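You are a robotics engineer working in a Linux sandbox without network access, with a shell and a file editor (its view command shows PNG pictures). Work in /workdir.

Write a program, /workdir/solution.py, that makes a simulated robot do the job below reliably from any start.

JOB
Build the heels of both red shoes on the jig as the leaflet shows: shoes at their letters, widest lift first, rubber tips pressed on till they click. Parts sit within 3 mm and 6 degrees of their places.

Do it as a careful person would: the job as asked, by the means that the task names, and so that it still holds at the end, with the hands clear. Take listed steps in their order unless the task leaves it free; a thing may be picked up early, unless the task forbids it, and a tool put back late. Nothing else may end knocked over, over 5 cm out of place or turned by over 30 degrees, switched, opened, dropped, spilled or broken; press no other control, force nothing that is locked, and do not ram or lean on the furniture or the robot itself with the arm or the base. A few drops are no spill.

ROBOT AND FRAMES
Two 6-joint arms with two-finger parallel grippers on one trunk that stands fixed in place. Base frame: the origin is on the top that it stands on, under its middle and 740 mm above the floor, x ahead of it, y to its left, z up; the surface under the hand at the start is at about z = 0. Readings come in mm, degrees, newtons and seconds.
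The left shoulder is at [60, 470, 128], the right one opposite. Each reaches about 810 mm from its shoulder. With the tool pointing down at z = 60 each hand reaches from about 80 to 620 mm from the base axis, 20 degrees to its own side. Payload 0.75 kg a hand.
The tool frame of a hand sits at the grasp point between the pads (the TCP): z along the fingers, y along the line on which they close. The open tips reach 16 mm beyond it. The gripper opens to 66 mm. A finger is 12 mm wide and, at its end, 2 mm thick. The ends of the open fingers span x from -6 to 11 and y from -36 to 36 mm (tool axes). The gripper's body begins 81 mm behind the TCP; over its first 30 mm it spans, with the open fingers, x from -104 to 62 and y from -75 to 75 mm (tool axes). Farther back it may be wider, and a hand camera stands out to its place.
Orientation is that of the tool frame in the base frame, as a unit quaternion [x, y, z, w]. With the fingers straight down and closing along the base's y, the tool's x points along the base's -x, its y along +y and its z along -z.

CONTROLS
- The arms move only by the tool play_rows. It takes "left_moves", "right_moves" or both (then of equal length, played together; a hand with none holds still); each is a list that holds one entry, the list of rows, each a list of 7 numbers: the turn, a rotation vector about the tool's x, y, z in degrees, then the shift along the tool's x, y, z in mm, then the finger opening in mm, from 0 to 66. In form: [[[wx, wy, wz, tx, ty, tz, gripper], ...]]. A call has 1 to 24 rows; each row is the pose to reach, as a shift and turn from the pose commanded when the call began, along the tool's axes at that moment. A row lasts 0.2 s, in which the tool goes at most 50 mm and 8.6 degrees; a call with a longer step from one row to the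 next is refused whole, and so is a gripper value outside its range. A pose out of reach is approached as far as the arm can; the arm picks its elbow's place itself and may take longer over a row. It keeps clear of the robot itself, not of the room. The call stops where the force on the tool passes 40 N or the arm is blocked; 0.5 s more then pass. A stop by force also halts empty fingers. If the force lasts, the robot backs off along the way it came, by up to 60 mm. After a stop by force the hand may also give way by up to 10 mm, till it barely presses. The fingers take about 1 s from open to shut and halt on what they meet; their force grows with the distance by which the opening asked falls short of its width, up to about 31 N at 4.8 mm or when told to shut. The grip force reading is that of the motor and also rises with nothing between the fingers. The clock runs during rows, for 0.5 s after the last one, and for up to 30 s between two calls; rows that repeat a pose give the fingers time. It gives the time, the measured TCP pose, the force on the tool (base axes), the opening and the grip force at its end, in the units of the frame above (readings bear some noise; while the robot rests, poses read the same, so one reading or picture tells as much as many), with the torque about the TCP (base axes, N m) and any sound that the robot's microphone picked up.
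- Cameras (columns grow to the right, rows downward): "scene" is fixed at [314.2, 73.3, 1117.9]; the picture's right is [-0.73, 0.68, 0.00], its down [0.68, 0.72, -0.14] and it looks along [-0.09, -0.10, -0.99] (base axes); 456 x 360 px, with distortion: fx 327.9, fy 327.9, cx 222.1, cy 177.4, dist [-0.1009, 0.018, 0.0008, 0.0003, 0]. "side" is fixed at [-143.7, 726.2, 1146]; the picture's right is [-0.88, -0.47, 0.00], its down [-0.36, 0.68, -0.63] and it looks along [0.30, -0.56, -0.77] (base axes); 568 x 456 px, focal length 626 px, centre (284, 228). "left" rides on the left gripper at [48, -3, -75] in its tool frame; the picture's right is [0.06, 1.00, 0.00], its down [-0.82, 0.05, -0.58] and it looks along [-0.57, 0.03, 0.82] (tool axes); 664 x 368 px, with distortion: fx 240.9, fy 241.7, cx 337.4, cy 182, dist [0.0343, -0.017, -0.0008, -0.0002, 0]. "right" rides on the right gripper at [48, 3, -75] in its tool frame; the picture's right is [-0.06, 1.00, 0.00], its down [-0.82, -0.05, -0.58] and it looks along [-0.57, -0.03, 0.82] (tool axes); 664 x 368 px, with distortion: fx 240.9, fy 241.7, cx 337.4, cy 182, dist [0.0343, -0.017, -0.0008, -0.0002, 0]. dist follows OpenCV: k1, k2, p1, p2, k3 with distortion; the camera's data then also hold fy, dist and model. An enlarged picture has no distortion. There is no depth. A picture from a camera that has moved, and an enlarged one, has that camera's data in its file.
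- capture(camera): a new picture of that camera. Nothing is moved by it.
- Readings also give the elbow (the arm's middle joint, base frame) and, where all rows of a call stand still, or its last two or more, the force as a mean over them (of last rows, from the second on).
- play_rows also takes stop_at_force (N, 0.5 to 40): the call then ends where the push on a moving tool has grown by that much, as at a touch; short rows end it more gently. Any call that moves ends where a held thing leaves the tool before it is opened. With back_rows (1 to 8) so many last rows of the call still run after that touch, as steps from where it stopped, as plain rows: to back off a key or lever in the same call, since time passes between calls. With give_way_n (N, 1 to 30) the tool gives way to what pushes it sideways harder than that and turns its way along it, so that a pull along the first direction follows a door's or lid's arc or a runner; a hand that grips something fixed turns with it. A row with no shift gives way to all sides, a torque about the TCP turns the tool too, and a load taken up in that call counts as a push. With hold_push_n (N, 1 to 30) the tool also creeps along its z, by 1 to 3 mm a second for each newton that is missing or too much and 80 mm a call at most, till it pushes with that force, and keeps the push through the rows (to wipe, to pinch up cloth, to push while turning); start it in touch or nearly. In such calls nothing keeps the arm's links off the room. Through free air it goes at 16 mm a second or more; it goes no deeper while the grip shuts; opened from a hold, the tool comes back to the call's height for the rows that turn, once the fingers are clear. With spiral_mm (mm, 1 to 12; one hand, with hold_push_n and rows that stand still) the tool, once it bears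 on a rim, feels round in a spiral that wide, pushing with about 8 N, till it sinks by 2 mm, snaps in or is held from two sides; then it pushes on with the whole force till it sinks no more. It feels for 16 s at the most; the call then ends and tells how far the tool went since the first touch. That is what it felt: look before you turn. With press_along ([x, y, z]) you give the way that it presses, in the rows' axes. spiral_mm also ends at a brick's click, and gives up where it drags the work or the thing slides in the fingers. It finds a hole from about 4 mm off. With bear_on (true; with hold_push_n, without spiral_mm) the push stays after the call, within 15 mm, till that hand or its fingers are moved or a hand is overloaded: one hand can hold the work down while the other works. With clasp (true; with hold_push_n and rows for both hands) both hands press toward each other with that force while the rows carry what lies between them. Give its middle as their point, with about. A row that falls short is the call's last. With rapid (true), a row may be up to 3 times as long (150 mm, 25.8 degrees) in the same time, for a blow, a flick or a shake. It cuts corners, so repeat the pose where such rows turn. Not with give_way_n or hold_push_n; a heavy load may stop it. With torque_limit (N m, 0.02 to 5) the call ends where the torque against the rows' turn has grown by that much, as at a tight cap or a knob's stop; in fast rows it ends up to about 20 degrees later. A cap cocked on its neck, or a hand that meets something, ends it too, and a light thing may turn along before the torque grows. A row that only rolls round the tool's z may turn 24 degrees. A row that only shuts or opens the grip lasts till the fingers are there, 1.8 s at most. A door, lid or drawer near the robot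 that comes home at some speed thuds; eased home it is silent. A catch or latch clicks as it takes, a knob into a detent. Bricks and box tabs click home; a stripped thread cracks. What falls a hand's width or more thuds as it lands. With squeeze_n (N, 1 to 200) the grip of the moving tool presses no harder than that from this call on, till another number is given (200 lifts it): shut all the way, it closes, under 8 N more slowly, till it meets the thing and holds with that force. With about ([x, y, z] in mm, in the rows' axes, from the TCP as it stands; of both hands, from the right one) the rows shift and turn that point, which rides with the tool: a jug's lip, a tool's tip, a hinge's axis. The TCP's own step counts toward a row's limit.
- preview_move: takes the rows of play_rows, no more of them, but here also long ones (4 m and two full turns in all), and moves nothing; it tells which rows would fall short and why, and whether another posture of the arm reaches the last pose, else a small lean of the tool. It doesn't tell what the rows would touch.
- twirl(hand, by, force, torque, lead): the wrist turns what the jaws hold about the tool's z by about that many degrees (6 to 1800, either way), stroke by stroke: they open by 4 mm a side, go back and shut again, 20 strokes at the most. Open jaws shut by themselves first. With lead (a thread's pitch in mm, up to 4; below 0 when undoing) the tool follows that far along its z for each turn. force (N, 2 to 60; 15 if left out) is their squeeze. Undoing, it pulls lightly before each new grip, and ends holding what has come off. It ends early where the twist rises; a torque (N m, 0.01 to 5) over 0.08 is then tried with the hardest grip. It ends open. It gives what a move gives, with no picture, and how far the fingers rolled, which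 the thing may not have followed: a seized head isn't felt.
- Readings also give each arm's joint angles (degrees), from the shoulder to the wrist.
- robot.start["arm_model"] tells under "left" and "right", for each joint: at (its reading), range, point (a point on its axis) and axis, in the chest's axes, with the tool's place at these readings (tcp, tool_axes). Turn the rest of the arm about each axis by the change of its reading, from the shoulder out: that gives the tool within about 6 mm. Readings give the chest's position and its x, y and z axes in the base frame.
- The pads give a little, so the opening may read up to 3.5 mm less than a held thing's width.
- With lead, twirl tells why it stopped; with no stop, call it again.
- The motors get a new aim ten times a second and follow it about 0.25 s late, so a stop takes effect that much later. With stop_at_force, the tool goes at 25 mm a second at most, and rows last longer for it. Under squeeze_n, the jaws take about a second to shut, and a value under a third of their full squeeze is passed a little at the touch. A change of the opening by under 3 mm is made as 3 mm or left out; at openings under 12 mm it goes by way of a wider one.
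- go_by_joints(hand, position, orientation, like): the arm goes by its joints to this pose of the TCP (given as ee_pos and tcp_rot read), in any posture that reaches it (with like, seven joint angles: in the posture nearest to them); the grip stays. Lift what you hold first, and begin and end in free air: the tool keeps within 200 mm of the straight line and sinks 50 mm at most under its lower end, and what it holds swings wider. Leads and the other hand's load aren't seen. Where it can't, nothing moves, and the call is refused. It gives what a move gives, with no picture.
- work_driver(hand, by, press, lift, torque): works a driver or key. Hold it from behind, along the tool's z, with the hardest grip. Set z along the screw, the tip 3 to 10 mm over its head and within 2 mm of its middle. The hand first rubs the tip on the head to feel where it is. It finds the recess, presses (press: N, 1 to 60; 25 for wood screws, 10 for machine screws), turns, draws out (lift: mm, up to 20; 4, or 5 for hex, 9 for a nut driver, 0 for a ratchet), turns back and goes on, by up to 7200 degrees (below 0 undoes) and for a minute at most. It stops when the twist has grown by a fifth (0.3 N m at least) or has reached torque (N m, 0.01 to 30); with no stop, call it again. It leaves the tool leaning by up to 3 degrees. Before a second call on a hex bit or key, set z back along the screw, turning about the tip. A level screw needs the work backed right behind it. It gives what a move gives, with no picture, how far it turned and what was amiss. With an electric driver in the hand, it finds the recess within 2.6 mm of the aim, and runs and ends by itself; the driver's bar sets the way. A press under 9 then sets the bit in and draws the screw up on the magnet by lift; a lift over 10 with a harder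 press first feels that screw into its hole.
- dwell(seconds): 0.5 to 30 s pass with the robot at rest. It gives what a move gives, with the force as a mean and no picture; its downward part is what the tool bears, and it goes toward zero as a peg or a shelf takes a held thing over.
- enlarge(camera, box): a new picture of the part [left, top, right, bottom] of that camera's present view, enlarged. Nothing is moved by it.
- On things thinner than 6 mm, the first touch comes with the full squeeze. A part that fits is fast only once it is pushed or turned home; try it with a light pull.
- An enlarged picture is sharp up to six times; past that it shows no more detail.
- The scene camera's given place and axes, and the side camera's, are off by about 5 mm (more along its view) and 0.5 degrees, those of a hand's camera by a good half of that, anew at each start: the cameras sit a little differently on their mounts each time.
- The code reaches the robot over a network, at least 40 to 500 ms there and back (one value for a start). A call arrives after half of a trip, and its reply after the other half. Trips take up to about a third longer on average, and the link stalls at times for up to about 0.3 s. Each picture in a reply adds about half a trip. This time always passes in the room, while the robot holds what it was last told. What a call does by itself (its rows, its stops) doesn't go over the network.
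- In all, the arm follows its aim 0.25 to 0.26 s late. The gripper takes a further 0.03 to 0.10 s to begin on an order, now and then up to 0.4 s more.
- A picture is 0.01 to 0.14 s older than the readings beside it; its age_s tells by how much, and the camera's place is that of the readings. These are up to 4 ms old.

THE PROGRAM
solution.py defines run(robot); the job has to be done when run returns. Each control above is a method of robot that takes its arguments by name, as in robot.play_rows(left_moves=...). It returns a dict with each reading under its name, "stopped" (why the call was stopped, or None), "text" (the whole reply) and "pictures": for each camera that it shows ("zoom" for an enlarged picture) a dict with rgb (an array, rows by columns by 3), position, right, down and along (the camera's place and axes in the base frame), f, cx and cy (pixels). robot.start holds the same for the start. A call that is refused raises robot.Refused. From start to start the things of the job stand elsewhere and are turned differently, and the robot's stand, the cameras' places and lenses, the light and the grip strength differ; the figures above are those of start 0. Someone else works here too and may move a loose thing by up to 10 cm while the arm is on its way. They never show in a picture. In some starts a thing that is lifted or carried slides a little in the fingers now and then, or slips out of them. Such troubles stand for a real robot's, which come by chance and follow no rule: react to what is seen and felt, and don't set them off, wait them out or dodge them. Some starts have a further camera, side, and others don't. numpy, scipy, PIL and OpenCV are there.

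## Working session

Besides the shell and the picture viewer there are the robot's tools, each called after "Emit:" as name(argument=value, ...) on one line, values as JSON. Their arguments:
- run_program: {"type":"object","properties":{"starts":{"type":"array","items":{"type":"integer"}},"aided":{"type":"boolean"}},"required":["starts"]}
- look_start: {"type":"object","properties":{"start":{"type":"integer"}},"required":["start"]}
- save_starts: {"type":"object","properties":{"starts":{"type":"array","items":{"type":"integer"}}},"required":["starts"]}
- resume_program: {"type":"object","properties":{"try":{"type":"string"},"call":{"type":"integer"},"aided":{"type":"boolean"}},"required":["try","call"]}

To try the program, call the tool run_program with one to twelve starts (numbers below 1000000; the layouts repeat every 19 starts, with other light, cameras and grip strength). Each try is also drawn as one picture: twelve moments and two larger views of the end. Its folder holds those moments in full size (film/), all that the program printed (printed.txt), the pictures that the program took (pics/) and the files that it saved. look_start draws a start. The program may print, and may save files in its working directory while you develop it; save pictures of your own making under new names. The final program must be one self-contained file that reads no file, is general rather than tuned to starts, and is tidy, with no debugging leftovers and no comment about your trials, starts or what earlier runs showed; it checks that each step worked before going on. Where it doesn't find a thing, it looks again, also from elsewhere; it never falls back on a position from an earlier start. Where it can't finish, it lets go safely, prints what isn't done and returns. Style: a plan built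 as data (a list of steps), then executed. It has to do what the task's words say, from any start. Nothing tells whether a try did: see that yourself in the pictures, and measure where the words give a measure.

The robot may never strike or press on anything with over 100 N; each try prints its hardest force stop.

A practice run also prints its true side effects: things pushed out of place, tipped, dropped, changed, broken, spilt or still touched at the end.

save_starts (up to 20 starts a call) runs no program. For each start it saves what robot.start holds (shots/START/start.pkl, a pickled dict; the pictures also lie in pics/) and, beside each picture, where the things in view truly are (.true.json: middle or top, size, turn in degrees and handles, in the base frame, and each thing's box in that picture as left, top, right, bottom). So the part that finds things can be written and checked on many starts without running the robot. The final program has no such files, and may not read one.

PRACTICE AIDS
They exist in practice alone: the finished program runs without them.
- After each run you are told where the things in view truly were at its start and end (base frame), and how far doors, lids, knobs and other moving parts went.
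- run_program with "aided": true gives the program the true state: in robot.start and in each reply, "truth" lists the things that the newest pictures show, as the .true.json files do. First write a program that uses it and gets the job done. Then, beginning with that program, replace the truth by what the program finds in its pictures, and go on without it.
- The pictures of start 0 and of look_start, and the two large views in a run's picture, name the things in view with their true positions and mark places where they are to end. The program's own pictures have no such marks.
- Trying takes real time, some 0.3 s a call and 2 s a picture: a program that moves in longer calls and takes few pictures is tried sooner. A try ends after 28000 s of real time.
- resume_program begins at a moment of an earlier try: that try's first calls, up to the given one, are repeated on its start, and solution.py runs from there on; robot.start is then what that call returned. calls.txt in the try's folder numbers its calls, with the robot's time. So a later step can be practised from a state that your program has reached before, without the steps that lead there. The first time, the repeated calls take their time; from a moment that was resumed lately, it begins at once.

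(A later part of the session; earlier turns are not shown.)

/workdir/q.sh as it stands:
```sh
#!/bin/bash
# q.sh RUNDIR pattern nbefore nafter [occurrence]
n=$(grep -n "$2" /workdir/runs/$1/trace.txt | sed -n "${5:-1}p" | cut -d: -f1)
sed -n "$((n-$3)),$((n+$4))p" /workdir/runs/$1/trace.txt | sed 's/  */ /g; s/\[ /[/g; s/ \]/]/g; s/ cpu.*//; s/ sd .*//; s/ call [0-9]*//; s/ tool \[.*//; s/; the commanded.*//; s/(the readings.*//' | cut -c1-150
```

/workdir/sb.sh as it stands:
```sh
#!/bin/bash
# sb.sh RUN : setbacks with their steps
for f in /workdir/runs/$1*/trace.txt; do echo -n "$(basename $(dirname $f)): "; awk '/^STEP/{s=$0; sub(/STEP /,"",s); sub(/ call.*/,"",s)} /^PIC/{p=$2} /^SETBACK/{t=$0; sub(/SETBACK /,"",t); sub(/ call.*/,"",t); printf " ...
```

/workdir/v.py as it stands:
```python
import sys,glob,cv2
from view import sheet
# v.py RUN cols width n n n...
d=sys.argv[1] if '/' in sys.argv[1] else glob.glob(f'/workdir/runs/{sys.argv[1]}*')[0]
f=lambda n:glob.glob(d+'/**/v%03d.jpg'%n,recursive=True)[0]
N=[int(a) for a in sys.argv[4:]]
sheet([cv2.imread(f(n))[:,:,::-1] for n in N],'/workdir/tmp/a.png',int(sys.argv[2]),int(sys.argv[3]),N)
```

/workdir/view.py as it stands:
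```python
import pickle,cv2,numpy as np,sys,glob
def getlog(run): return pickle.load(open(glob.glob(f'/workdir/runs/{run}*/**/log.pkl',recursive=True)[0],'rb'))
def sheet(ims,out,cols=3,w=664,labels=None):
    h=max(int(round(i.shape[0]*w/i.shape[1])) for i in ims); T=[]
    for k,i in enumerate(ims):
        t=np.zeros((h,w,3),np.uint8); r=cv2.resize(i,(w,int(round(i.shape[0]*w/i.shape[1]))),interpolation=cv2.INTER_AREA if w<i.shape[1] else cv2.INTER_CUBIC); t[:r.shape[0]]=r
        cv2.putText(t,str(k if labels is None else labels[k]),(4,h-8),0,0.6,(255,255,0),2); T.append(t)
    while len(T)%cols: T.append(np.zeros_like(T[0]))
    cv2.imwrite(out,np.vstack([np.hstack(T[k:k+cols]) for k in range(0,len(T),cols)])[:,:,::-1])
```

Emit:
run_program(starts=[362,363,366,367,368,372,373,375,379,378,361,364])

```text
start 362: the program ran to its end; ended at 649 s after 347 calls; force stops 0; side effects: none; picture: runs/040_start362/film.png
truly, at the start (base frame, mm): heeling jig middle [330.0, 75.0, 59.0], turned -90.0 degrees; left red shoe middle [343.0, 246.0, 73.0], turned -2.0 degrees; brown heel lift middle [345.0, 345.0, 20.0], turned -2.0 degrees; cream heel lift middle [260.0, 349.0, 20.0], turned -2.0 degrees; orange heel lift middle [430.0, 342.0, 20.0], turned -2.0 degrees; grey heel lift middle [349.0, 427.0, 20.0], turned -2.0 degrees; right red shoe middle [327.0, -114.0, 73.0], turned 7.0 degrees; brown heel lift middle [432.0, -283.0, 20.0], turned 7.0 degrees; cream heel lift middle [348.0, -294.0, 20.0], turned 7.0 degrees; orange heel lift middle [253.0, -223.0, 20.0], turned 7.0 degrees; grey heel lift middle [338.0, -212.0, 20.0], turned 7.0 degrees; rubber heel tip middle [434.0, 424.0, 20.0], turned -2.0 degrees; rubber heel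 tip middle [264.0, -304.0, 20.0], turned 7.0 degrees; right heel parts board middle [338.0, -200.0, 51.0], turned -83.0 degrees; leaflet middle [614.0, -9.0, 133.0], turned -94.0 degrees; left heel parts board middle [347.0, 333.0, 51.0], turned -92.0 degrees
truly, at the end (base frame, mm): heeling jig middle [330.0, 75.0, 59.0], turned -90.0 degrees; left red shoe middle [330.0, 128.0, 89.0], turned 0.0 degrees; brown heel lift middle [245.0, 127.0, 115.0], turned 0.0 degrees; cream heel lift middle [245.0, 127.0, 122.0], turned -1.0 degrees; orange heel lift middle [245.0, 127.0, 129.0], turned 0.0 degrees; grey heel lift middle [245.0, 127.0, 136.0], turned 0.0 degrees; right red shoe middle [330.0, 22.0, 89.0], turned 0.0 degrees; brown heel lift middle [245.0, 24.0, 115.0], turned 0.0 degrees; cream heel lift middle [245.0, 23.0, 122.0], turned 0.0 degrees; orange heel lift middle [245.0, 23.0, 129.0], turned 0.0 degrees; grey heel lift middle [245.0, 23.0, 136.0], turned 0.0 degrees; rubber heel tip middle [245.0, 127.0, 144.0], turned 0.0 degrees; rubber heel tip middle [245.0, 23.0, 144.0], turned 0.0 degrees; left heel parts board middle [347.0, 333.0, 51.0], turned -92.0 degrees; right heel parts board middle [338.0, -200.0, 51.0], turned -83.0 degrees; duster middle [264.0, 605.0, 19.0], its own corners [[333.0, 650.0, 1.0], [312.0, 576.0, 18.0], [174.0, 554.0, 1.0], [177.0, 636.0, 11.0]], 24% lying open
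Both heels are built.

start 363: the program ran to its end; ended at 808 s after 419 calls; force stops 0; side effects: none; picture: runs/040_start363/film.png
truly, at the start (base frame, mm): heeling jig middle [330.0, 75.0, 59.0], turned -90.0 degrees; left red shoe middle [314.0, 243.0, 67.0], turned -1.0 degrees; brown heel lift middle [338.0, 357.0, 20.0], turned 0.0 degrees; cream heel lift middle [253.0, 357.0, 20.0], turned 0.0 degrees; orange heel lift middle [423.0, 357.0, 20.0], turned 0.0 degrees; grey heel lift middle [339.0, 439.0, 20.0], turned 0.0 degrees; right red shoe middle [303.0, -77.0, 33.0], turned -147.0 degrees; brown heel lift middle [448.0, -288.0, 20.0], turned -2.0 degrees; cream heel lift middle [364.0, -285.0, 20.0], turned -2.0 degrees; orange heel lift middle [281.0, -200.0, 20.0], turned -2.0 degrees; grey heel lift middle [366.0, -203.0, 20.0], turned -2.0 degrees; rubber heel tip middle [424.0, 439.0, 20.0], turned 0.0 degrees; rubber heel tip middle [279.0, -282.0, 20.0], turned -2.0 degrees; right heel parts board middle [368.0, -191.0, 51.0], turned -92.0 degrees; left heel parts board middle [340.0, 345.0, 51.0], turned -90.0 degrees; leaflet middle [636.0, 131.0, 133.0], turned -93.0 degrees
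truly, at the end (base frame, mm): heeling jig middle [330.0, 75.0, 59.0], turned -90.0 degrees; left red shoe middle [330.0, 128.0, 89.0], turned 0.0 degrees; brown heel lift middle [245.0, 127.0, 115.0], turned 0.0 degrees; cream heel lift middle [245.0, 127.0, 122.0], turned 0.0 degrees; orange heel lift middle [245.0, 127.0, 129.0], turned 0.0 degrees; grey heel lift middle [245.0, 127.0, 136.0], turned 0.0 degrees; right red shoe middle [330.0, 22.0, 89.0], turned 0.0 degrees; brown heel lift middle [245.0, 22.0, 115.0], turned 0.0 degrees; cream heel lift middle [245.0, 23.0, 122.0], turned 0.0 degrees; orange heel lift middle [245.0, 22.0, 129.0], turned 0.0 degrees; grey heel lift middle [245.0, 22.0, 136.0], turned 0.0 degrees; rubber heel tip middle [245.0, 127.0, 144.0], turned 0.0 degrees; rubber heel tip middle [245.0, 23.0, 144.0], turned 0.0 degrees; left heel parts board middle [340.0, 345.0, 51.0], turned -90.0 degrees; right heel parts board middle [368.0, -191.0, 51.0], turned -92.0 degrees; duster middle [264.0, 605.0, 19.0], its own corners [[333.0, 650.0, 1.0], [312.0, 576.0, 18.0], [174.0, 554.0, 1.0], [177.0, 636.0, 11.0]], 24% lying open
Setback at 'set the right shoe on the jig': the right shoe has yet to be taken by its waist
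Setback at 'set the right shoe on the jig': the right shoe does not sit on the jig
Both heels are built.

start 366: the program ran to its end; ended at 743 s after 344 calls; force stops 0; side effects: none; picture: runs/040_start366/film.png
truly, at the start (base frame, mm): heeling jig middle [330.0, 75.0, 59.0], turned -90.0 degrees; left red shoe middle [338.0, 266.0, 73.0], turned -1.0 degrees; brown heel lift middle [339.0, 366.0, 20.0], turned -1.0 degrees; cream heel lift middle [254.0, 368.0, 20.0], turned -1.0 degrees; orange heel lift middle [424.0, 364.0, 20.0], turned -1.0 degrees; grey heel lift middle [341.0, 448.0, 20.0], turned -1.0 degrees; right red shoe middle [305.0, -87.0, 36.0], turned 10.0 degrees; brown heel lift middle [460.0, -279.0, 20.0], turned 3.0 degrees; cream heel lift middle [376.0, -284.0, 20.0], turned 3.0 degrees; orange heel lift middle [286.0, -207.0, 20.0], turned 3.0 degrees; grey heel lift middle [371.0, -202.0, 20.0], turned 3.0 degrees; rubber heel tip middle [426.0, 446.0, 20.0], turned -1.0 degrees; rubber heel tip middle [291.0, -288.0, 20.0], turned 3.0 degrees; right heel parts board middle [372.0, -190.0, 51.0], turned -87.0 degrees; left heel parts board middle [340.0, 354.0, 51.0], turned -91.0 degrees; leaflet middle [639.0, -2.0, 133.0], turned -89.0 degrees
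truly, at the end (base frame, mm): heeling jig middle [330.0, 75.0, 59.0], turned -90.0 degrees; left red shoe middle [330.0, 128.0, 89.0], turned 0.0 degrees; brown heel lift middle [245.0, 127.0, 115.0], turned 0.0 degrees; cream heel lift middle [245.0, 128.0, 122.0], turned 0.0 degrees; orange heel lift middle [244.0, 128.0, 129.0], turned -1.0 degrees; grey heel lift middle [245.0, 127.0, 136.0], turned 0.0 degrees; right red shoe middle [330.0, 23.0, 89.0], turned 0.0 degrees; brown heel lift middle [245.0, 24.0, 115.0], turned 0.0 degrees; cream heel lift middle [245.0, 24.0, 122.0], turned 0.0 degrees; orange heel lift middle [245.0, 24.0, 129.0], turned -1.0 degrees; grey heel lift middle [245.0, 23.0, 136.0], turned 1.0 degrees; rubber heel tip middle [245.0, 127.0, 144.0], turned 0.0 degrees; rubber heel tip middle [245.0, 23.0, 144.0], turned 0.0 degrees; left heel parts board middle [341.0, 354.0, 51.0], turned -91.0 degrees; right heel parts board middle [372.0, -190.0, 51.0], turned -87.0 degrees; duster middle [264.0, 605.0, 19.0], its own corners [[333.0, 650.0, 1.0], [312.0, 576.0, 18.0], [174.0, 554.0, 1.0], [177.0, 636.0, 11.0]], 24% lying open
Both heels are built.

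start 367: the program ran to its end; ended at 640 s after 338 calls; force stops 0; side effects: none; picture: runs/040_start367/film.png
truly, at the start (base frame, mm): heeling jig middle [330.0, 75.0, 59.0], turned -90.0 degrees; left red shoe middle [346.0, 249.0, 73.0], turned -1.0 degrees; brown heel lift middle [346.0, 349.0, 20.0], turned -1.0 degrees; cream heel lift middle [261.0, 350.0, 20.0], turned -1.0 degrees; orange heel lift middle [431.0, 347.0, 20.0], turned -1.0 degrees; grey heel lift middle [347.0, 431.0, 20.0], turned -1.0 degrees; right red shoe middle [336.0, -117.0, 73.0], turned 3.0 degrees; brown heel lift middle [429.0, -294.0, 20.0], turned 3.0 degrees; cream heel lift middle [344.0, -298.0, 20.0], turned 3.0 degrees; orange heel lift middle [255.0, -221.0, 20.0], turned 3.0 degrees; grey heel lift middle [340.0, -216.0, 20.0], turned 3.0 degrees; rubber heel tip middle [432.0, 429.0, 20.0], turned -1.0 degrees; rubber heel tip middle [260.0, -303.0, 20.0], turned 3.0 degrees; right heel parts board middle [341.0, -204.0, 51.0], turned -87.0 degrees; left heel parts board middle [347.0, 336.0, 51.0], turned -91.0 degrees; leaflet middle [629.0, 25.0, 133.0], turned -93.0 degrees
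truly, at the end (base frame, mm): heeling jig middle [330.0, 75.0, 59.0], turned -90.0 degrees; left red shoe middle [330.0, 128.0, 89.0], turned 0.0 degrees; brown heel lift middle [245.0, 127.0, 115.0], turned 0.0 degrees; cream heel lift middle [245.0, 128.0, 122.0], turned 0.0 degrees; orange heel lift middle [245.0, 127.0, 129.0], turned 0.0 degrees; grey heel lift middle [245.0, 128.0, 136.0], turned 0.0 degrees; right red shoe middle [330.0, 23.0, 89.0], turned 0.0 degrees; brown heel lift middle [245.0, 23.0, 115.0], turned 0.0 degrees; cream heel lift middle [245.0, 23.0, 122.0], turned 2.0 degrees; orange heel lift middle [245.0, 23.0, 129.0], turned 0.0 degrees; grey heel lift middle [245.0, 23.0, 136.0], turned 0.0 degrees; rubber heel tip middle [245.0, 127.0, 144.0], turned 0.0 degrees; rubber heel tip middle [245.0, 23.0, 144.0], turned 0.0 degrees; left heel parts board middle [347.0, 336.0, 51.0], turned -91.0 degrees; right heel parts board middle [341.0, -204.0, 51.0], turned -87.0 degrees; duster middle [264.0, 605.0, 19.0], its own corners [[333.0, 650.0, 1.0], [312.0, 576.0, 18.0], [174.0, 554.0, 1.0], [177.0, 636.0, 11.0]], 24% lying open
Both heels are built.

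start 368: the program ran to its end; ended at 682 s after 352 calls; force stops 0; side effects: none; picture: runs/040_start368/film.png
truly, at the start (base frame, mm): heeling jig middle [330.0, 75.0, 59.0], turned -90.0 degrees; left red shoe middle [347.0, 248.0, 73.0], turned 1.0 degrees; brown heel lift middle [344.0, 347.0, 20.0], turned 1.0 degrees; cream heel lift middle [259.0, 346.0, 20.0], turned 1.0 degrees; orange heel lift middle [429.0, 348.0, 20.0], turned 1.0 degrees; grey heel lift middle [343.0, 429.0, 20.0], turned 1.0 degrees; right red shoe middle [340.0, -109.0, 73.0], turned 1.0 degrees; brown heel lift middle [425.0, -290.0, 20.0], turned 1.0 degrees; cream heel lift middle [340.0, -291.0, 20.0], turned 1.0 degrees; orange heel lift middle [255.0, -209.0, 20.0], turned 1.0 degrees; grey heel lift middle [340.0, -209.0, 20.0], turned 1.0 degrees; rubber heel tip middle [428.0, 430.0, 20.0], turned 1.0 degrees; rubber heel tip middle [256.0, -291.0, 20.0], turned 1.0 degrees; right heel parts board middle [341.0, -197.0, 51.0], turned -89.0 degrees; leaflet middle [594.0, 86.0, 133.0], turned -90.0 degrees; left heel parts board middle [346.0, 335.0, 51.0], turned -89.0 degrees
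truly, at the end (base frame, mm): heeling jig middle [330.0, 75.0, 59.0], turned -90.0 degrees; left red shoe middle [330.0, 128.0, 89.0], turned 0.0 degrees; brown heel lift middle [245.0, 127.0, 115.0], turned 0.0 degrees; cream heel lift middle [245.0, 127.0, 122.0], turned 0.0 degrees; orange heel lift middle [245.0, 127.0, 129.0], turned 0.0 degrees; grey heel lift middle [245.0, 127.0, 136.0], turned 1.0 degrees; right red shoe middle [330.0, 22.0, 89.0], turned 0.0 degrees; brown heel lift middle [245.0, 23.0, 115.0], turned 0.0 degrees; cream heel lift middle [245.0, 23.0, 122.0], turned 0.0 degrees; orange heel lift middle [245.0, 23.0, 129.0], turned 0.0 degrees; grey heel lift middle [245.0, 23.0, 136.0], turned 0.0 degrees; rubber heel tip middle [245.0, 127.0, 144.0], turned 0.0 degrees; rubber heel tip middle [245.0, 23.0, 144.0], turned 0.0 degrees; left heel parts board middle [346.0, 335.0, 51.0], turned -89.0 degrees; right heel parts board middle [341.0, -197.0, 51.0], turned -89.0 degrees; duster middle [264.0, 605.0, 19.0], its own corners [[333.0, 650.0, 1.0], [312.0, 576.0, 18.0], [174.0, 554.0, 1.0], [177.0, 636.0, 11.0]], 24% lying open
Both heels are built.

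start 372: the program ran to its end; ended at 691 s after 371 calls; force stops 0; side effects: none; picture: runs/040_start372/film.png
truly, at the start (base frame, mm): heeling jig middle [330.0, 75.0, 59.0], turned -90.0 degrees; left red shoe middle [329.0, 279.0, 73.0], turned -5.0 degrees; brown heel lift middle [336.0, 378.0, 20.0], turned -5.0 degrees; cream heel lift middle [252.0, 386.0, 20.0], turned -5.0 degrees; orange heel lift middle [421.0, 370.0, 20.0], turned -5.0 degrees; grey heel lift middle [344.0, 460.0, 20.0], turned -5.0 degrees; right red shoe middle [340.0, -105.0, 73.0], turned 6.0 degrees; brown heel lift middle [441.0, -277.0, 20.0], turned 6.0 degrees; cream heel lift middle [356.0, -286.0, 20.0], turned 6.0 degrees; orange heel lift middle [264.0, -212.0, 20.0], turned 6.0 degrees; grey heel lift middle [348.0, -204.0, 20.0], turned 6.0 degrees; rubber heel tip middle [428.0, 452.0, 20.0], turned -5.0 degrees; rubber heel tip middle [272.0, -294.0, 20.0], turned 6.0 degrees; right heel parts board middle [349.0, -192.0, 51.0], turned -84.0 degrees; left heel parts board middle [337.0, 366.0, 51.0], turned -95.0 degrees; leaflet middle [624.0, 59.0, 133.0], turned -96.0 degrees
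truly, at the end (base frame, mm): heeling jig middle [330.0, 75.0, 59.0], turned -90.0 degrees; left red shoe middle [330.0, 128.0, 89.0], turned 0.0 degrees; brown heel lift middle [245.0, 127.0, 115.0], turned 1.0 degrees; cream heel lift middle [245.0, 127.0, 122.0], turned 1.0 degrees; orange heel lift middle [245.0, 127.0, 129.0], turned 1.0 degrees; grey heel lift middle [245.0, 127.0, 136.0], turned 2.0 degrees; right red shoe middle [330.0, 22.0, 89.0], turned 0.0 degrees; brown heel lift middle [245.0, 23.0, 115.0], turned 0.0 degrees; cream heel lift middle [245.0, 23.0, 122.0], turned 0.0 degrees; orange heel lift middle [245.0, 23.0, 129.0], turned -1.0 degrees; grey heel lift middle [245.0, 23.0, 136.0], turned -1.0 degrees; rubber heel tip middle [245.0, 127.0, 144.0], turned 0.0 degrees; rubber heel tip middle [245.0, 23.0, 144.0], turned 0.0 degrees; left heel parts board middle [337.0, 366.0, 51.0], turned -95.0 degrees; right heel parts board middle [349.0, -192.0, 51.0], turned -84.0 degrees; duster middle [264.0, 605.0, 19.0], its own corners [[333.0, 650.0, 1.0], [312.0, 576.0, 18.0], [174.0, 554.0, 1.0], [177.0, 636.0, 11.0]], 24% lying open
Setback at 'set the left shoe on the jig': the left shoe is not in the fingers
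Both heels are built.

start 373: the program ran to its end; ended at 738 s after 371 calls; force stops 0; side effects: none; picture: runs/040_start373/film.png
truly, at the start (base frame, mm): heeling jig middle [330.0, 75.0, 59.0], turned -90.0 degrees; left red shoe middle [338.0, 262.0, 73.0], turned 2.0 degrees; brown heel lift middle [334.0, 361.0, 20.0], turned 2.0 degrees; cream heel lift middle [249.0, 359.0, 20.0], turned 2.0 degrees; orange heel lift middle [419.0, 363.0, 20.0], turned 2.0 degrees; grey heel lift middle [332.0, 443.0, 20.0], turned 2.0 degrees; right red shoe middle [336.0, -97.0, 73.0], turned 0.0 degrees; brown heel lift middle [418.0, -279.0, 20.0], turned 0.0 degrees; cream heel lift middle [334.0, -278.0, 20.0], turned 0.0 degrees; orange heel lift middle [249.0, -196.0, 20.0], turned 0.0 degrees; grey heel lift middle [334.0, -196.0, 20.0], turned 0.0 degrees; rubber heel tip middle [417.0, 445.0, 20.0], turned 2.0 degrees; rubber heel tip middle [249.0, -278.0, 20.0], turned 0.0 degrees; right heel parts board middle [335.0, -184.0, 51.0], turned -90.0 degrees; left heel parts board middle [336.0, 349.0, 51.0], turned -88.0 degrees; leaflet middle [632.0, 36.0, 133.0], turned -92.0 degrees
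truly, at the end (base frame, mm): heeling jig middle [330.0, 75.0, 59.0], turned -90.0 degrees; left red shoe middle [330.0, 128.0, 89.0], turned 0.0 degrees; brown heel lift middle [245.0, 128.0, 115.0], turned 0.0 degrees; cream heel lift middle [245.0, 127.0, 122.0], turned 0.0 degrees; orange heel lift middle [245.0, 127.0, 129.0], turned 0.0 degrees; grey heel lift middle [245.0, 127.0, 136.0], turned 0.0 degrees; right red shoe middle [330.0, 22.0, 89.0], turned 0.0 degrees; brown heel lift middle [245.0, 23.0, 115.0], turned 0.0 degrees; cream heel lift middle [245.0, 23.0, 122.0], turned 0.0 degrees; orange heel lift middle [245.0, 23.0, 129.0], turned 0.0 degrees; grey heel lift middle [245.0, 22.0, 136.0], turned 0.0 degrees; rubber heel tip middle [245.0, 127.0, 144.0], turned 0.0 degrees; rubber heel tip middle [245.0, 23.0, 144.0], turned 1.0 degrees; left heel parts board middle [337.0, 348.0, 51.0], turned -88.0 degrees; right heel parts board middle [336.0, -183.0, 51.0], turned -91.0 degrees; duster middle [264.0, 605.0, 19.0], its own corners [[333.0, 650.0, 1.0], [312.0, 576.0, 18.0], [174.0, 554.0, 1.0], [177.0, 636.0, 11.0]], 24% lying open
Setback at 'set the right shoe on the jig': the right shoe did not go on
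Both heels are built.

start 375: the program ran to its end; ended at 637 s after 354 calls; force stops 0; side effects: none; picture: runs/040_start375/film.png
truly, at the start (base frame, mm): heeling jig middle [330.0, 75.0, 59.0], turned -90.0 degrees; left red shoe middle [344.0, 260.0, 73.0], turned 1.0 degrees; brown heel lift middle [340.0, 359.0, 20.0], turned 1.0 degrees; cream heel lift middle [255.0, 357.0, 20.0], turned 1.0 degrees; orange heel lift middle [425.0, 361.0, 20.0], turned 1.0 degrees; grey heel lift middle [339.0, 441.0, 20.0], turned 1.0 degrees; right red shoe middle [343.0, -92.0, 73.0], turned 0.0 degrees; brown heel lift middle [425.0, -274.0, 20.0], turned 0.0 degrees; cream heel lift middle [340.0, -274.0, 20.0], turned 0.0 degrees; orange heel lift middle [256.0, -191.0, 20.0], turned 0.0 degrees; grey heel lift middle [341.0, -192.0, 20.0], turned 0.0 degrees; rubber heel tip middle [424.0, 443.0, 20.0], turned 1.0 degrees; rubber heel tip middle [255.0, -273.0, 20.0], turned 0.0 degrees; right heel parts board middle [342.0, -180.0, 51.0], turned -90.0 degrees; left heel parts board middle [342.0, 347.0, 51.0], turned -89.0 degrees; leaflet middle [610.0, 168.0, 133.0], turned -97.0 degrees
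truly, at the end (base frame, mm): heeling jig middle [330.0, 75.0, 59.0], turned -90.0 degrees; left red shoe middle [330.0, 128.0, 89.0], turned 0.0 degrees; brown heel lift middle [245.0, 127.0, 115.0], turned 2.0 degrees; cream heel lift middle [245.0, 127.0, 122.0], turned 0.0 degrees; orange heel lift middle [245.0, 127.0, 129.0], turned 0.0 degrees; grey heel lift middle [245.0, 127.0, 136.0], turned 0.0 degrees; right red shoe middle [330.0, 22.0, 89.0], turned 0.0 degrees; brown heel lift middle [245.0, 23.0, 115.0], turned 0.0 degrees; cream heel lift middle [245.0, 22.0, 122.0], turned 1.0 degrees; orange heel lift middle [245.0, 22.0, 129.0], turned 0.0 degrees; grey heel lift middle [245.0, 22.0, 136.0], turned 0.0 degrees; rubber heel tip middle [245.0, 127.0, 144.0], turned 0.0 degrees; rubber heel tip middle [245.0, 23.0, 144.0], turned 1.0 degrees; left heel parts board middle [342.0, 347.0, 51.0], turned -89.0 degrees; right heel parts board middle [342.0, -180.0, 51.0], turned -90.0 degrees; duster middle [264.0, 605.0, 19.0], its own corners [[333.0, 650.0, 1.0], [312.0, 576.0, 18.0], [174.0, 554.0, 1.0], [177.0, 636.0, 11.0]], 24% lying open
Both heels are built.

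start 379: the program ran to its end; ended at 762 s after 379 calls; force stops 0; side effects: none; picture: runs/040_start379/film.png
truly, at the start (base frame, mm): heeling jig middle [330.0, 75.0, 59.0], turned -90.0 degrees; left red shoe middle [326.0, 258.0, 73.0], turned -9.0 degrees; brown heel lift middle [340.0, 357.0, 20.0], turned -9.0 degrees; cream heel lift middle [256.0, 369.0, 20.0], turned -9.0 degrees; orange heel lift middle [424.0, 344.0, 20.0], turned -9.0 degrees; grey heel lift middle [353.0, 438.0, 20.0], turned -9.0 degrees; right red shoe middle [325.0, -110.0, 73.0], turned 7.0 degrees; brown heel lift middle [428.0, -281.0, 20.0], turned 7.0 degrees; cream heel lift middle [344.0, -291.0, 20.0], turned 7.0 degrees; orange heel lift middle [250.0, -219.0, 20.0], turned 7.0 degrees; grey heel lift middle [335.0, -209.0, 20.0], turned 7.0 degrees; rubber heel tip middle [437.0, 425.0, 20.0], turned -9.0 degrees; rubber heel tip middle [260.0, -300.0, 20.0], turned 7.0 degrees; right heel parts board middle [335.0, -197.0, 51.0], turned -83.0 degrees; leaflet middle [602.0, 53.0, 133.0], turned -91.0 degrees; left heel parts board middle [340.0, 344.0, 51.0], turned -99.0 degrees
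truly, at the end (base frame, mm): heeling jig middle [330.0, 75.0, 59.0], turned -90.0 degrees; left red shoe middle [331.0, 128.0, 89.0], turned 0.0 degrees; brown heel lift middle [245.0, 127.0, 115.0], turned 0.0 degrees; cream heel lift middle [245.0, 127.0, 122.0], turned 0.0 degrees; orange heel lift middle [245.0, 127.0, 129.0], turned 0.0 degrees; grey heel lift middle [245.0, 127.0, 136.0], turned 0.0 degrees; right red shoe middle [330.0, 22.0, 89.0], turned 0.0 degrees; brown heel lift middle [245.0, 23.0, 115.0], turned 0.0 degrees; cream heel lift middle [245.0, 23.0, 122.0], turned 0.0 degrees; orange heel lift middle [245.0, 23.0, 129.0], turned 1.0 degrees; grey heel lift middle [245.0, 23.0, 136.0], turned 0.0 degrees; rubber heel tip middle [245.0, 127.0, 144.0], turned 0.0 degrees; rubber heel tip middle [245.0, 23.0, 144.0], turned 1.0 degrees; left heel parts board middle [340.0, 344.0, 51.0], turned -99.0 degrees; right heel parts board middle [335.0, -197.0, 51.0], turned -83.0 degrees; duster middle [264.0, 605.0, 19.0], its own corners [[333.0, 650.0, 1.0], [312.0, 576.0, 18.0], [174.0, 554.0, 1.0], [177.0, 636.0, 11.0]], 24% lying open
Setback at 'put the grey lift on the right shoe': the right grey lift did not go on
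Setback at 'put the rubber tip on the right shoe': the right rubber tip did not go on
Both heels are built.

start 378: the program ran to its end; ended at 578 s after 201 calls; force stops 0; side effects: none; picture: runs/040_start378/film.png
truly, at the start (base frame, mm): heeling jig middle [330.0, -25.0, 59.0], turned -90.0 degrees; left red shoe middle [346.0, 168.0, 73.0], turned 3.0 degrees; brown heel lift middle [339.0, 267.0, 20.0], turned 3.0 degrees; cream heel lift middle [254.0, 262.0, 20.0], turned 3.0 degrees; orange heel lift middle [424.0, 271.0, 20.0], turned 3.0 degrees; grey heel lift middle [335.0, 349.0, 20.0], turned 3.0 degrees; right red shoe middle [257.0, -166.0, 29.0], turned -158.0 degrees; brown heel lift middle [421.0, -402.0, 20.0], turned 1.0 degrees; cream heel lift middle [337.0, -404.0, 20.0], turned 1.0 degrees; orange heel lift middle [250.0, -323.0, 20.0], turned 1.0 degrees; grey heel lift middle [335.0, -322.0, 20.0], turned 1.0 degrees; rubber heel tip middle [420.0, 353.0, 20.0], turned 3.0 degrees; rubber heel tip middle [252.0, -405.0, 20.0], turned 1.0 degrees; right heel parts board middle [337.0, -310.0, 51.0], turned -89.0 degrees; left heel parts board middle [341.0, 255.0, 51.0], turned -87.0 degrees; leaflet middle [611.0, -121.0, 133.0], turned -96.0 degrees
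truly, at the end (base frame, mm): heeling jig middle [330.0, -25.0, 59.0], turned -90.0 degrees; left red shoe middle [346.0, 168.0, 73.0], turned 3.0 degrees; brown heel lift middle [339.0, 267.0, 20.0], turned 3.0 degrees; cream heel lift middle [254.0, 262.0, 20.0], turned 3.0 degrees; orange heel lift middle [424.0, 271.0, 20.0], turned 3.0 degrees; grey heel lift middle [335.0, 349.0, 20.0], turned 3.0 degrees; right red shoe middle [95.0, -213.0, 25.0], turned 128.0 degrees; brown heel lift middle [421.0, -402.0, 20.0], turned 1.0 degrees; cream heel lift middle [337.0, -404.0, 20.0], turned 1.0 degrees; orange heel lift middle [250.0, -323.0, 20.0], turned 1.0 degrees; grey heel lift middle [335.0, -322.0, 20.0], turned 1.0 degrees; rubber heel tip middle [420.0, 353.0, 20.0], turned 3.0 degrees; rubber heel tip middle [252.0, -405.0, 20.0], turned 1.0 degrees; right heel parts board middle [337.0, -310.0, 51.0], turned -89.0 degrees; left heel parts board middle [341.0, 255.0, 51.0], turned -87.0 degrees; duster middle [264.0, 505.0, 19.0], its own corners [[333.0, 550.0, 1.0], [312.0, 476.0, 18.0], [174.0, 454.0, 1.0], [177.0, 536.0, 11.0]], 24% lying open
Setback at 'set the right shoe on the jig': the right shoe has yet to be taken by its waist
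Setback at 'set the right shoe on the jig': the jig was not where it had been
Setback at 'set the right shoe on the jig': the jig was not where it had been
Setback at 'set the right shoe on the jig': the jig was not where it had been
Setback at 'set the right shoe on the jig': the jig was not where it had been
Setback at 'set the right shoe on the jig': the jig was not where it had been
Setback at 'set the right shoe on the jig': the jig was not where it had been
Setback at 'set the right shoe on the jig': the jig was not where it had been
Setback at 'set the right shoe on the jig': the jig was not where it had been
Setback at 'set the right shoe on the jig': the jig was not where it had been
Setback at 'set the right shoe on the jig': the jig was not where it had been
Setback at 'set the right shoe on the jig': the jig was not where it had been
Stopped: the jig was not where it had been
Not done: set the right shoe on the jig; set the left shoe on the jig; put the brown lift on the right shoe; put the brown lift on the left shoe; put the cream lift on the right shoe; put the cream lift on the left shoe; put the orange lift on the right shoe; put the orange lift on the left shoe; put the grey lift on the right shoe; put the grey lift on the left shoe; put the rubber tip on the right shoe; press the right tip home; put the rubber tip on the left shoe; press the left tip home; make sure of the left shoe; make sure of the right shoe

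start 361: the program ran to its end; ended at 774 s after 357 calls; force stops 0; side effects: none; picture: runs/040_start361/film.png
truly, at the start (base frame, mm): heeling jig middle [330.0, -25.0, 59.0], turned -90.0 degrees; left red shoe middle [342.0, 175.0, 73.0], turned 1.0 degrees; brown heel lift middle [339.0, 275.0, 20.0], turned 1.0 degrees; cream heel lift middle [254.0, 274.0, 20.0], turned 1.0 degrees; orange heel lift middle [424.0, 275.0, 20.0], turned 1.0 degrees; grey heel lift middle [338.0, 357.0, 20.0], turned 1.0 degrees; right red shoe middle [346.0, -217.0, 73.0], turned 1.0 degrees; brown heel lift middle [432.0, -397.0, 20.0], turned 1.0 degrees; cream heel lift middle [347.0, -398.0, 20.0], turned 1.0 degrees; orange heel lift middle [261.0, -317.0, 20.0], turned 1.0 degrees; grey heel lift middle [346.0, -316.0, 20.0], turned 1.0 degrees; rubber heel tip middle [424.0, 357.0, 20.0], turned 1.0 degrees; rubber heel tip middle [262.0, -399.0, 20.0], turned 1.0 degrees; right heel parts board middle [347.0, -304.0, 51.0], turned -89.0 degrees; duster middle [264.0, 505.0, 19.0], its own corners [[333.0, 550.0, 1.0], [312.0, 476.0, 18.0], [174.0, 454.0, 1.0], [177.0, 536.0, 11.0]], 24% lying open; lasting pin middle [492.0, 670.0, 26.0], turned -90.0 degrees
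truly, at the end (base frame, mm): heeling jig middle [330.0, -25.0, 59.0], turned -90.0 degrees; left red shoe middle [330.0, 28.0, 89.0], turned 0.0 degrees; brown heel lift middle [245.0, 27.0, 115.0], turned 0.0 degrees; cream heel lift middle [245.0, 28.0, 122.0], turned 0.0 degrees; orange heel lift middle [245.0, 28.0, 129.0], turned 0.0 degrees; grey heel lift middle [245.0, 27.0, 136.0], turned -1.0 degrees; right red shoe middle [330.0, -78.0, 89.0], turned 0.0 degrees; brown heel lift middle [245.0, -77.0, 115.0], turned 1.0 degrees; cream heel lift middle [245.0, -77.0, 122.0], turned 1.0 degrees; orange heel lift middle [245.0, -77.0, 129.0], turned 0.0 degrees; grey heel lift middle [245.0, -77.0, 136.0], turned 0.0 degrees; rubber heel tip middle [245.0, 27.0, 144.0], turned 0.0 degrees; rubber heel tip middle [245.0, -77.0, 144.0], turned 0.0 degrees; right heel parts board middle [347.0, -304.0, 51.0], turned -89.0 degrees; left heel parts board middle [341.0, 263.0, 51.0], turned -89.0 degrees; duster middle [264.0, 505.0, 19.0], its own corners [[333.0, 550.0, 1.0], [312.0, 476.0, 18.0], [174.0, 454.0, 1.0], [177.0, 536.0, 11.0]], 24% lying open
Setback at 'put the grey lift on the right shoe': the right grey lift did not go on
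Both heels are built.

start 364: the program ran to its end; ended at 698 s after 355 calls; force stops 0; side effects: none; picture: runs/040_start364/film.png
truly, at the start (base frame, mm): heeling jig middle [330.0, 25.0, 59.0], turned -90.0 degrees; left red shoe middle [339.0, 207.0, 73.0], turned 1.0 degrees; brown heel lift middle [336.0, 307.0, 20.0], turned 1.0 degrees; cream heel lift middle [251.0, 306.0, 20.0], turned 1.0 degrees; orange heel lift middle [421.0, 307.0, 20.0], turned 1.0 degrees; grey heel lift middle [335.0, 389.0, 20.0], turned 1.0 degrees; right red shoe middle [340.0, -158.0, 73.0], turned 0.0 degrees; brown heel lift middle [423.0, -339.0, 20.0], turned 0.0 degrees; cream heel lift middle [338.0, -339.0, 20.0], turned 0.0 degrees; orange heel lift middle [253.0, -257.0, 20.0], turned 0.0 degrees; grey heel lift middle [339.0, -257.0, 20.0], turned 0.0 degrees; rubber heel tip middle [421.0, 389.0, 20.0], turned 1.0 degrees; rubber heel tip middle [254.0, -339.0, 20.0], turned 0.0 degrees; right heel parts board middle [340.0, -245.0, 51.0], turned -90.0 degrees; left heel parts board middle [338.0, 295.0, 51.0], turned -89.0 degrees; leaflet middle [632.0, -7.0, 133.0], turned -90.0 degrees
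truly, at the end (base frame, mm): heeling jig middle [330.0, 25.0, 59.0], turned -90.0 degrees; left red shoe middle [330.0, 78.0, 89.0], turned 0.0 degrees; brown heel lift middle [245.0, 77.0, 115.0], turned 2.0 degrees; cream heel lift middle [245.0, 77.0, 122.0], turned 0.0 degrees; orange heel lift middle [245.0, 77.0, 129.0], turned 0.0 degrees; grey heel lift middle [245.0, 77.0, 136.0], turned 0.0 degrees; right red shoe middle [330.0, -28.0, 89.0], turned 0.0 degrees; brown heel lift middle [245.0, -27.0, 115.0], turned -1.0 degrees; cream heel lift middle [245.0, -27.0, 122.0], turned 0.0 degrees; orange heel lift middle [245.0, -27.0, 129.0], turned 0.0 degrees; grey heel lift middle [245.0, -27.0, 136.0], turned 0.0 degrees; rubber heel tip middle [245.0, 77.0, 144.0], turned 0.0 degrees; rubber heel tip middle [245.0, -27.0, 144.0], turned 0.0 degrees; left heel parts board middle [338.0, 295.0, 51.0], turned -89.0 degrees; right heel parts board middle [340.0, -244.0, 51.0], turned -90.0 degrees; duster middle [264.0, 555.0, 19.0], its own corners [[333.0, 600.0, 1.0], [312.0, 526.0, 18.0], [174.0, 504.0, 1.0], [177.0, 586.0, 11.0]], 24% lying open
Both heels are built.
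```

```bash
cd /workdir; ./sb.sh 040; ./q.sh 040_start378 "SETBACK the jig was not" 34 32
```

```text
040_start361: [put grey lift on right shoe: right grey lift did not go on @92] hunts failed 0
040_start362: hunts failed 0
040_start363: [set right shoe on jig: right shoe has yet to be taken by its waist @22] [set right shoe on jig: right shoe does not sit on jig @37] hunts failed 0
040_start364: hunts failed 0
040_start366: hunts failed 0
040_start367: hunts failed 0
040_start368: hunts failed 0
040_start372: [set left shoe on jig: left shoe is not in fingers @29] hunts failed 0
040_start373: [set right shoe on jig: right shoe did not go on @21] hunts failed 0
040_start375: hunts failed 0
040_start378: [set right shoe on jig: right shoe has yet to be taken by its waist @22] [set right shoe on jig: jig was not where it had been @31] [set right shoe on jig: jig was not where it had been @36] [set right shoe on jig: jig was not where it had been @41] [set right shoe on jig: jig was not where it had been @46] [set right shoe on jig: jig was not where it had been @51] [set right shoe on jig: jig was not where it had been @56] [set right shoe on jig: jig was not where it had been @61] [set right shoe on jig: jig was not where it had been @66] [set right shoe on jig: jig was not where it had been @71] [set right shoe on jig: jig was not where it had been @76] [set right shoe on jig: jig was not where it had been @81] hunts failed 2
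040_start379: [put grey lift on right shoe: right grey lift did not go on @97] [put rubber tip on right shoe: right rubber tip did not go on @120] hunts failed 0
 == hunt True
 play right 8 t209 [101.1 -251.6 201.6] ypr[27.7 -0.2 0.2] trail [2.5 0.4 0.3] F [1.2 3.4 1.1] w 65.5 
PIC 24 right
 + right shoe n109 sup0.79 sur8 col1.13 in room [153.5 -270. 31.1] ypr[119.3 5.6 69.2]
 == grasp [58. 3.6 10.4] ypr[4.9 -10.9 -24.5]
 play right 42 t230 [177.1 -195.3 86.2] ypr[111.9 -4.5 43.5] trail [3.9 -0.4 2.7] F [1. 1.3 1.8] w 65.5 
PIC 25 right
 + right shoe n107 sup0.99 sur28 col0.22 in room [152.4 -270.6 34.4] ypr[120. 2.9 68.5]
 play right 10 t235 [151.6 -207.6 60.9] ypr[111.4 -5. 44.7] trail [4.3 1.8 1.8] F [-0.2 -0.7 2.2] w 65.5 
PIC 26 right
 + right shoe n110 sup0.98 sur2 col0.14 in room [152.1 -270.5 34.6] ypr[120. 2.8 68.5]
 play right 10 t239 [130.6 -215.4 41.1] ypr[111.7 -5.7 44.7] trail [5.9 2.3 3.5] F [1.9 2. 4.8] w 65.9 
 play right 3 t241 [128.3 -216.5 40.2] ypr[111.5 -5.8 44.9] trail [5.6 1.9 4.4] F [4.5 1.6 7.8] w 65.9 
 == advance 0.1 miss [-0.9 -0.9 1.2]
PIC 27 right
 play right 1 t244 [126.6 -217.6 42.6] ypr[111.5 -5.9 45.5] trail [4. 0.7 6.3] F [5.3 0.6 15.3] w 58.2 
 play right 12 t247 [126.8 -215.4 114.7] ypr[111.7 -6.3 44.6] trail [1.1 -1.3 -7.6] F [0.6 -0.3 -6.8] w 56.5 
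PIC 28 right
 - right shoe n51 sup0.49 sur23 col0.03
 + right shoe n39 sup0.90 sur5 col0.09 WIDE15 in hand [-46. 0.5 25.8] ypr[-5.9 40. 12.6]
 play right 57 t266 [210.5 -183.7 177.] ypr[17.4 -36.6 -21.4] trail [-1.6 0.9 -0.] F [0.6 0. -0.2] w 56.1 
PIC 29 right
 - right shoe n40 sup0.10 sur0 col0.16
 - right shoe n35 sup0.26 sur17 col0.29
 - right shoe n51 sup0.33 sur5 col0.31
 - jig n69 sup0.43 sur1 col0.03
 - jig n67 sup0.46 sur2 col0.03
 - jig n69 sup0.43 sur0 col0.03
 play right 18 t275 [291.4 -331.1 240.6] ypr[-0.1 -0.1 -0.1] trail [0.8 0.6 1.2] F [-0.1 0. -0.5] w 56.1 
 play left 9 t278 [239.3 53.1 227.3] ypr[0.7 -3.6 1.] trail [1.1 3.6 0.7] F [-2.7 6.6 -3.8] w 65.9 
PIC 30 left
 + jig n212 sup0.94 sur0 col0.51 in room [338.2 -26. -0.] ypr[0. 0. -0.]
PIC 31 left
 play left 10 t285 [290.8 329.3 235.6] ypr[0.3 0.4 0.4] trail [-0.6 -1.1 -1.5] F [3.9 -3.3 3.1] w 65.9 
SETBACK the jig was not where it had been
PIC 32 right
 - right shoe n38 sup0.21 sur1 col-0.02
 - right shoe n45 sup0.47 sur13 col0.09
 + right shoe n40 sup0.90 sur2 col0.08 WIDE15 in hand [-32.7 3.7 33.1] ypr[-13. 54.6 3.6]
STEP set the right shoe on the jig
PIC 33 right
 + right shoe n40 sup0.82 sur3 col0.06 in hand [-32.4 4. 33.5] ypr[-13.5 54.9 3.2]
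 play right 29 t299 [206.2 -184.6 179.6] ypr[26.2 -51.4 -22.5] trail [-2.1 -0.3 -0.] F [0. -0.1 -1.9] w 56.1 
PIC 34 right
 + right shoe n40 sup0.95 sur6 col0.12 in hand [-32.3 4.1 33.6] ypr[-13.8 55.2 2.6]
 jig no fit
 jig no fit
 jig no fit
 play right 20 t305 [292.2 -330.7 240.7] ypr[-0.2 0.1 -0.1] trail [0.3 1. 1.5] F [1. 0.6 -1.4] w 56.1 
 play left 10 t308 [240.3 53. 227.5] ypr[0.3 -3.4 1.] trail [1.4 3.9 1.4] F [-2.1 8.2 -4.] w 65.9 
PIC 35 left
 + jig n213 sup0.95 sur0 col0.52 in room [338.6 -25.5 0.] ypr[0.1 0. 0.]
PIC 36 left
 play left 10 t315 [293.1 329.5 237.1] ypr[0.1 0.2 0.1] trail [1.6 -1. -0.5] F [3.5 -3.5 1.7] w 65.9 
SETBACK the jig was not where it had been
PIC 37 right
 + right shoe n39 sup0.97 sur0 col0.07 WIDE5 in hand [-33.3 4.3 34.5] ypr[-14.3 54.9 1.7]
STEP set the right shoe on the jig
PIC 38 right
 + right shoe n39 sup0.97 sur0 col0.06 in hand [-33.3 4.3 34.5] ypr[-14.3 54.9 1.7]
 play right 29 t327 [208.7 -184. 180.1] ypr[25.9 -51.8 -21.6] trail [-1.6 -0.6 0.5] F [0.4 0. -1.] w 55.9 
PIC 39 right
 + right shoe n39 sup0.92 sur0 col0.12 in hand [-33.2 4.4 34.6] ypr[-14.4 55.1 1.6]
 jig no fit
 jig no fit
 jig no fit
 play right 20 t333 [292.3 -331.7 240.8] ypr[-0. 0. -0.3] trail [0.5 -0.3 1.9] F [0.7 1.1 -0.8] w 55.9 
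```

```bash
cd /workdir && python v.py 040_start378 3 620 26 27 28 29 32 34; grep -h "shoe n.* in hand" runs/03[2-8]_*/trace.txt runs/040*/trace.txt | sed 's/.*ypr\[ *//; s/\].*//' | awk '{b[int($2/4)*4]++} END{for(k in b) print k,b[k]}' | sort -n | tr '\n' ';'
```

```text
-8 1;0 3;8 200;12 559;16 33;20 2;24 11;28 3;32 5;36 2;40 1;52 16;56 14;
```

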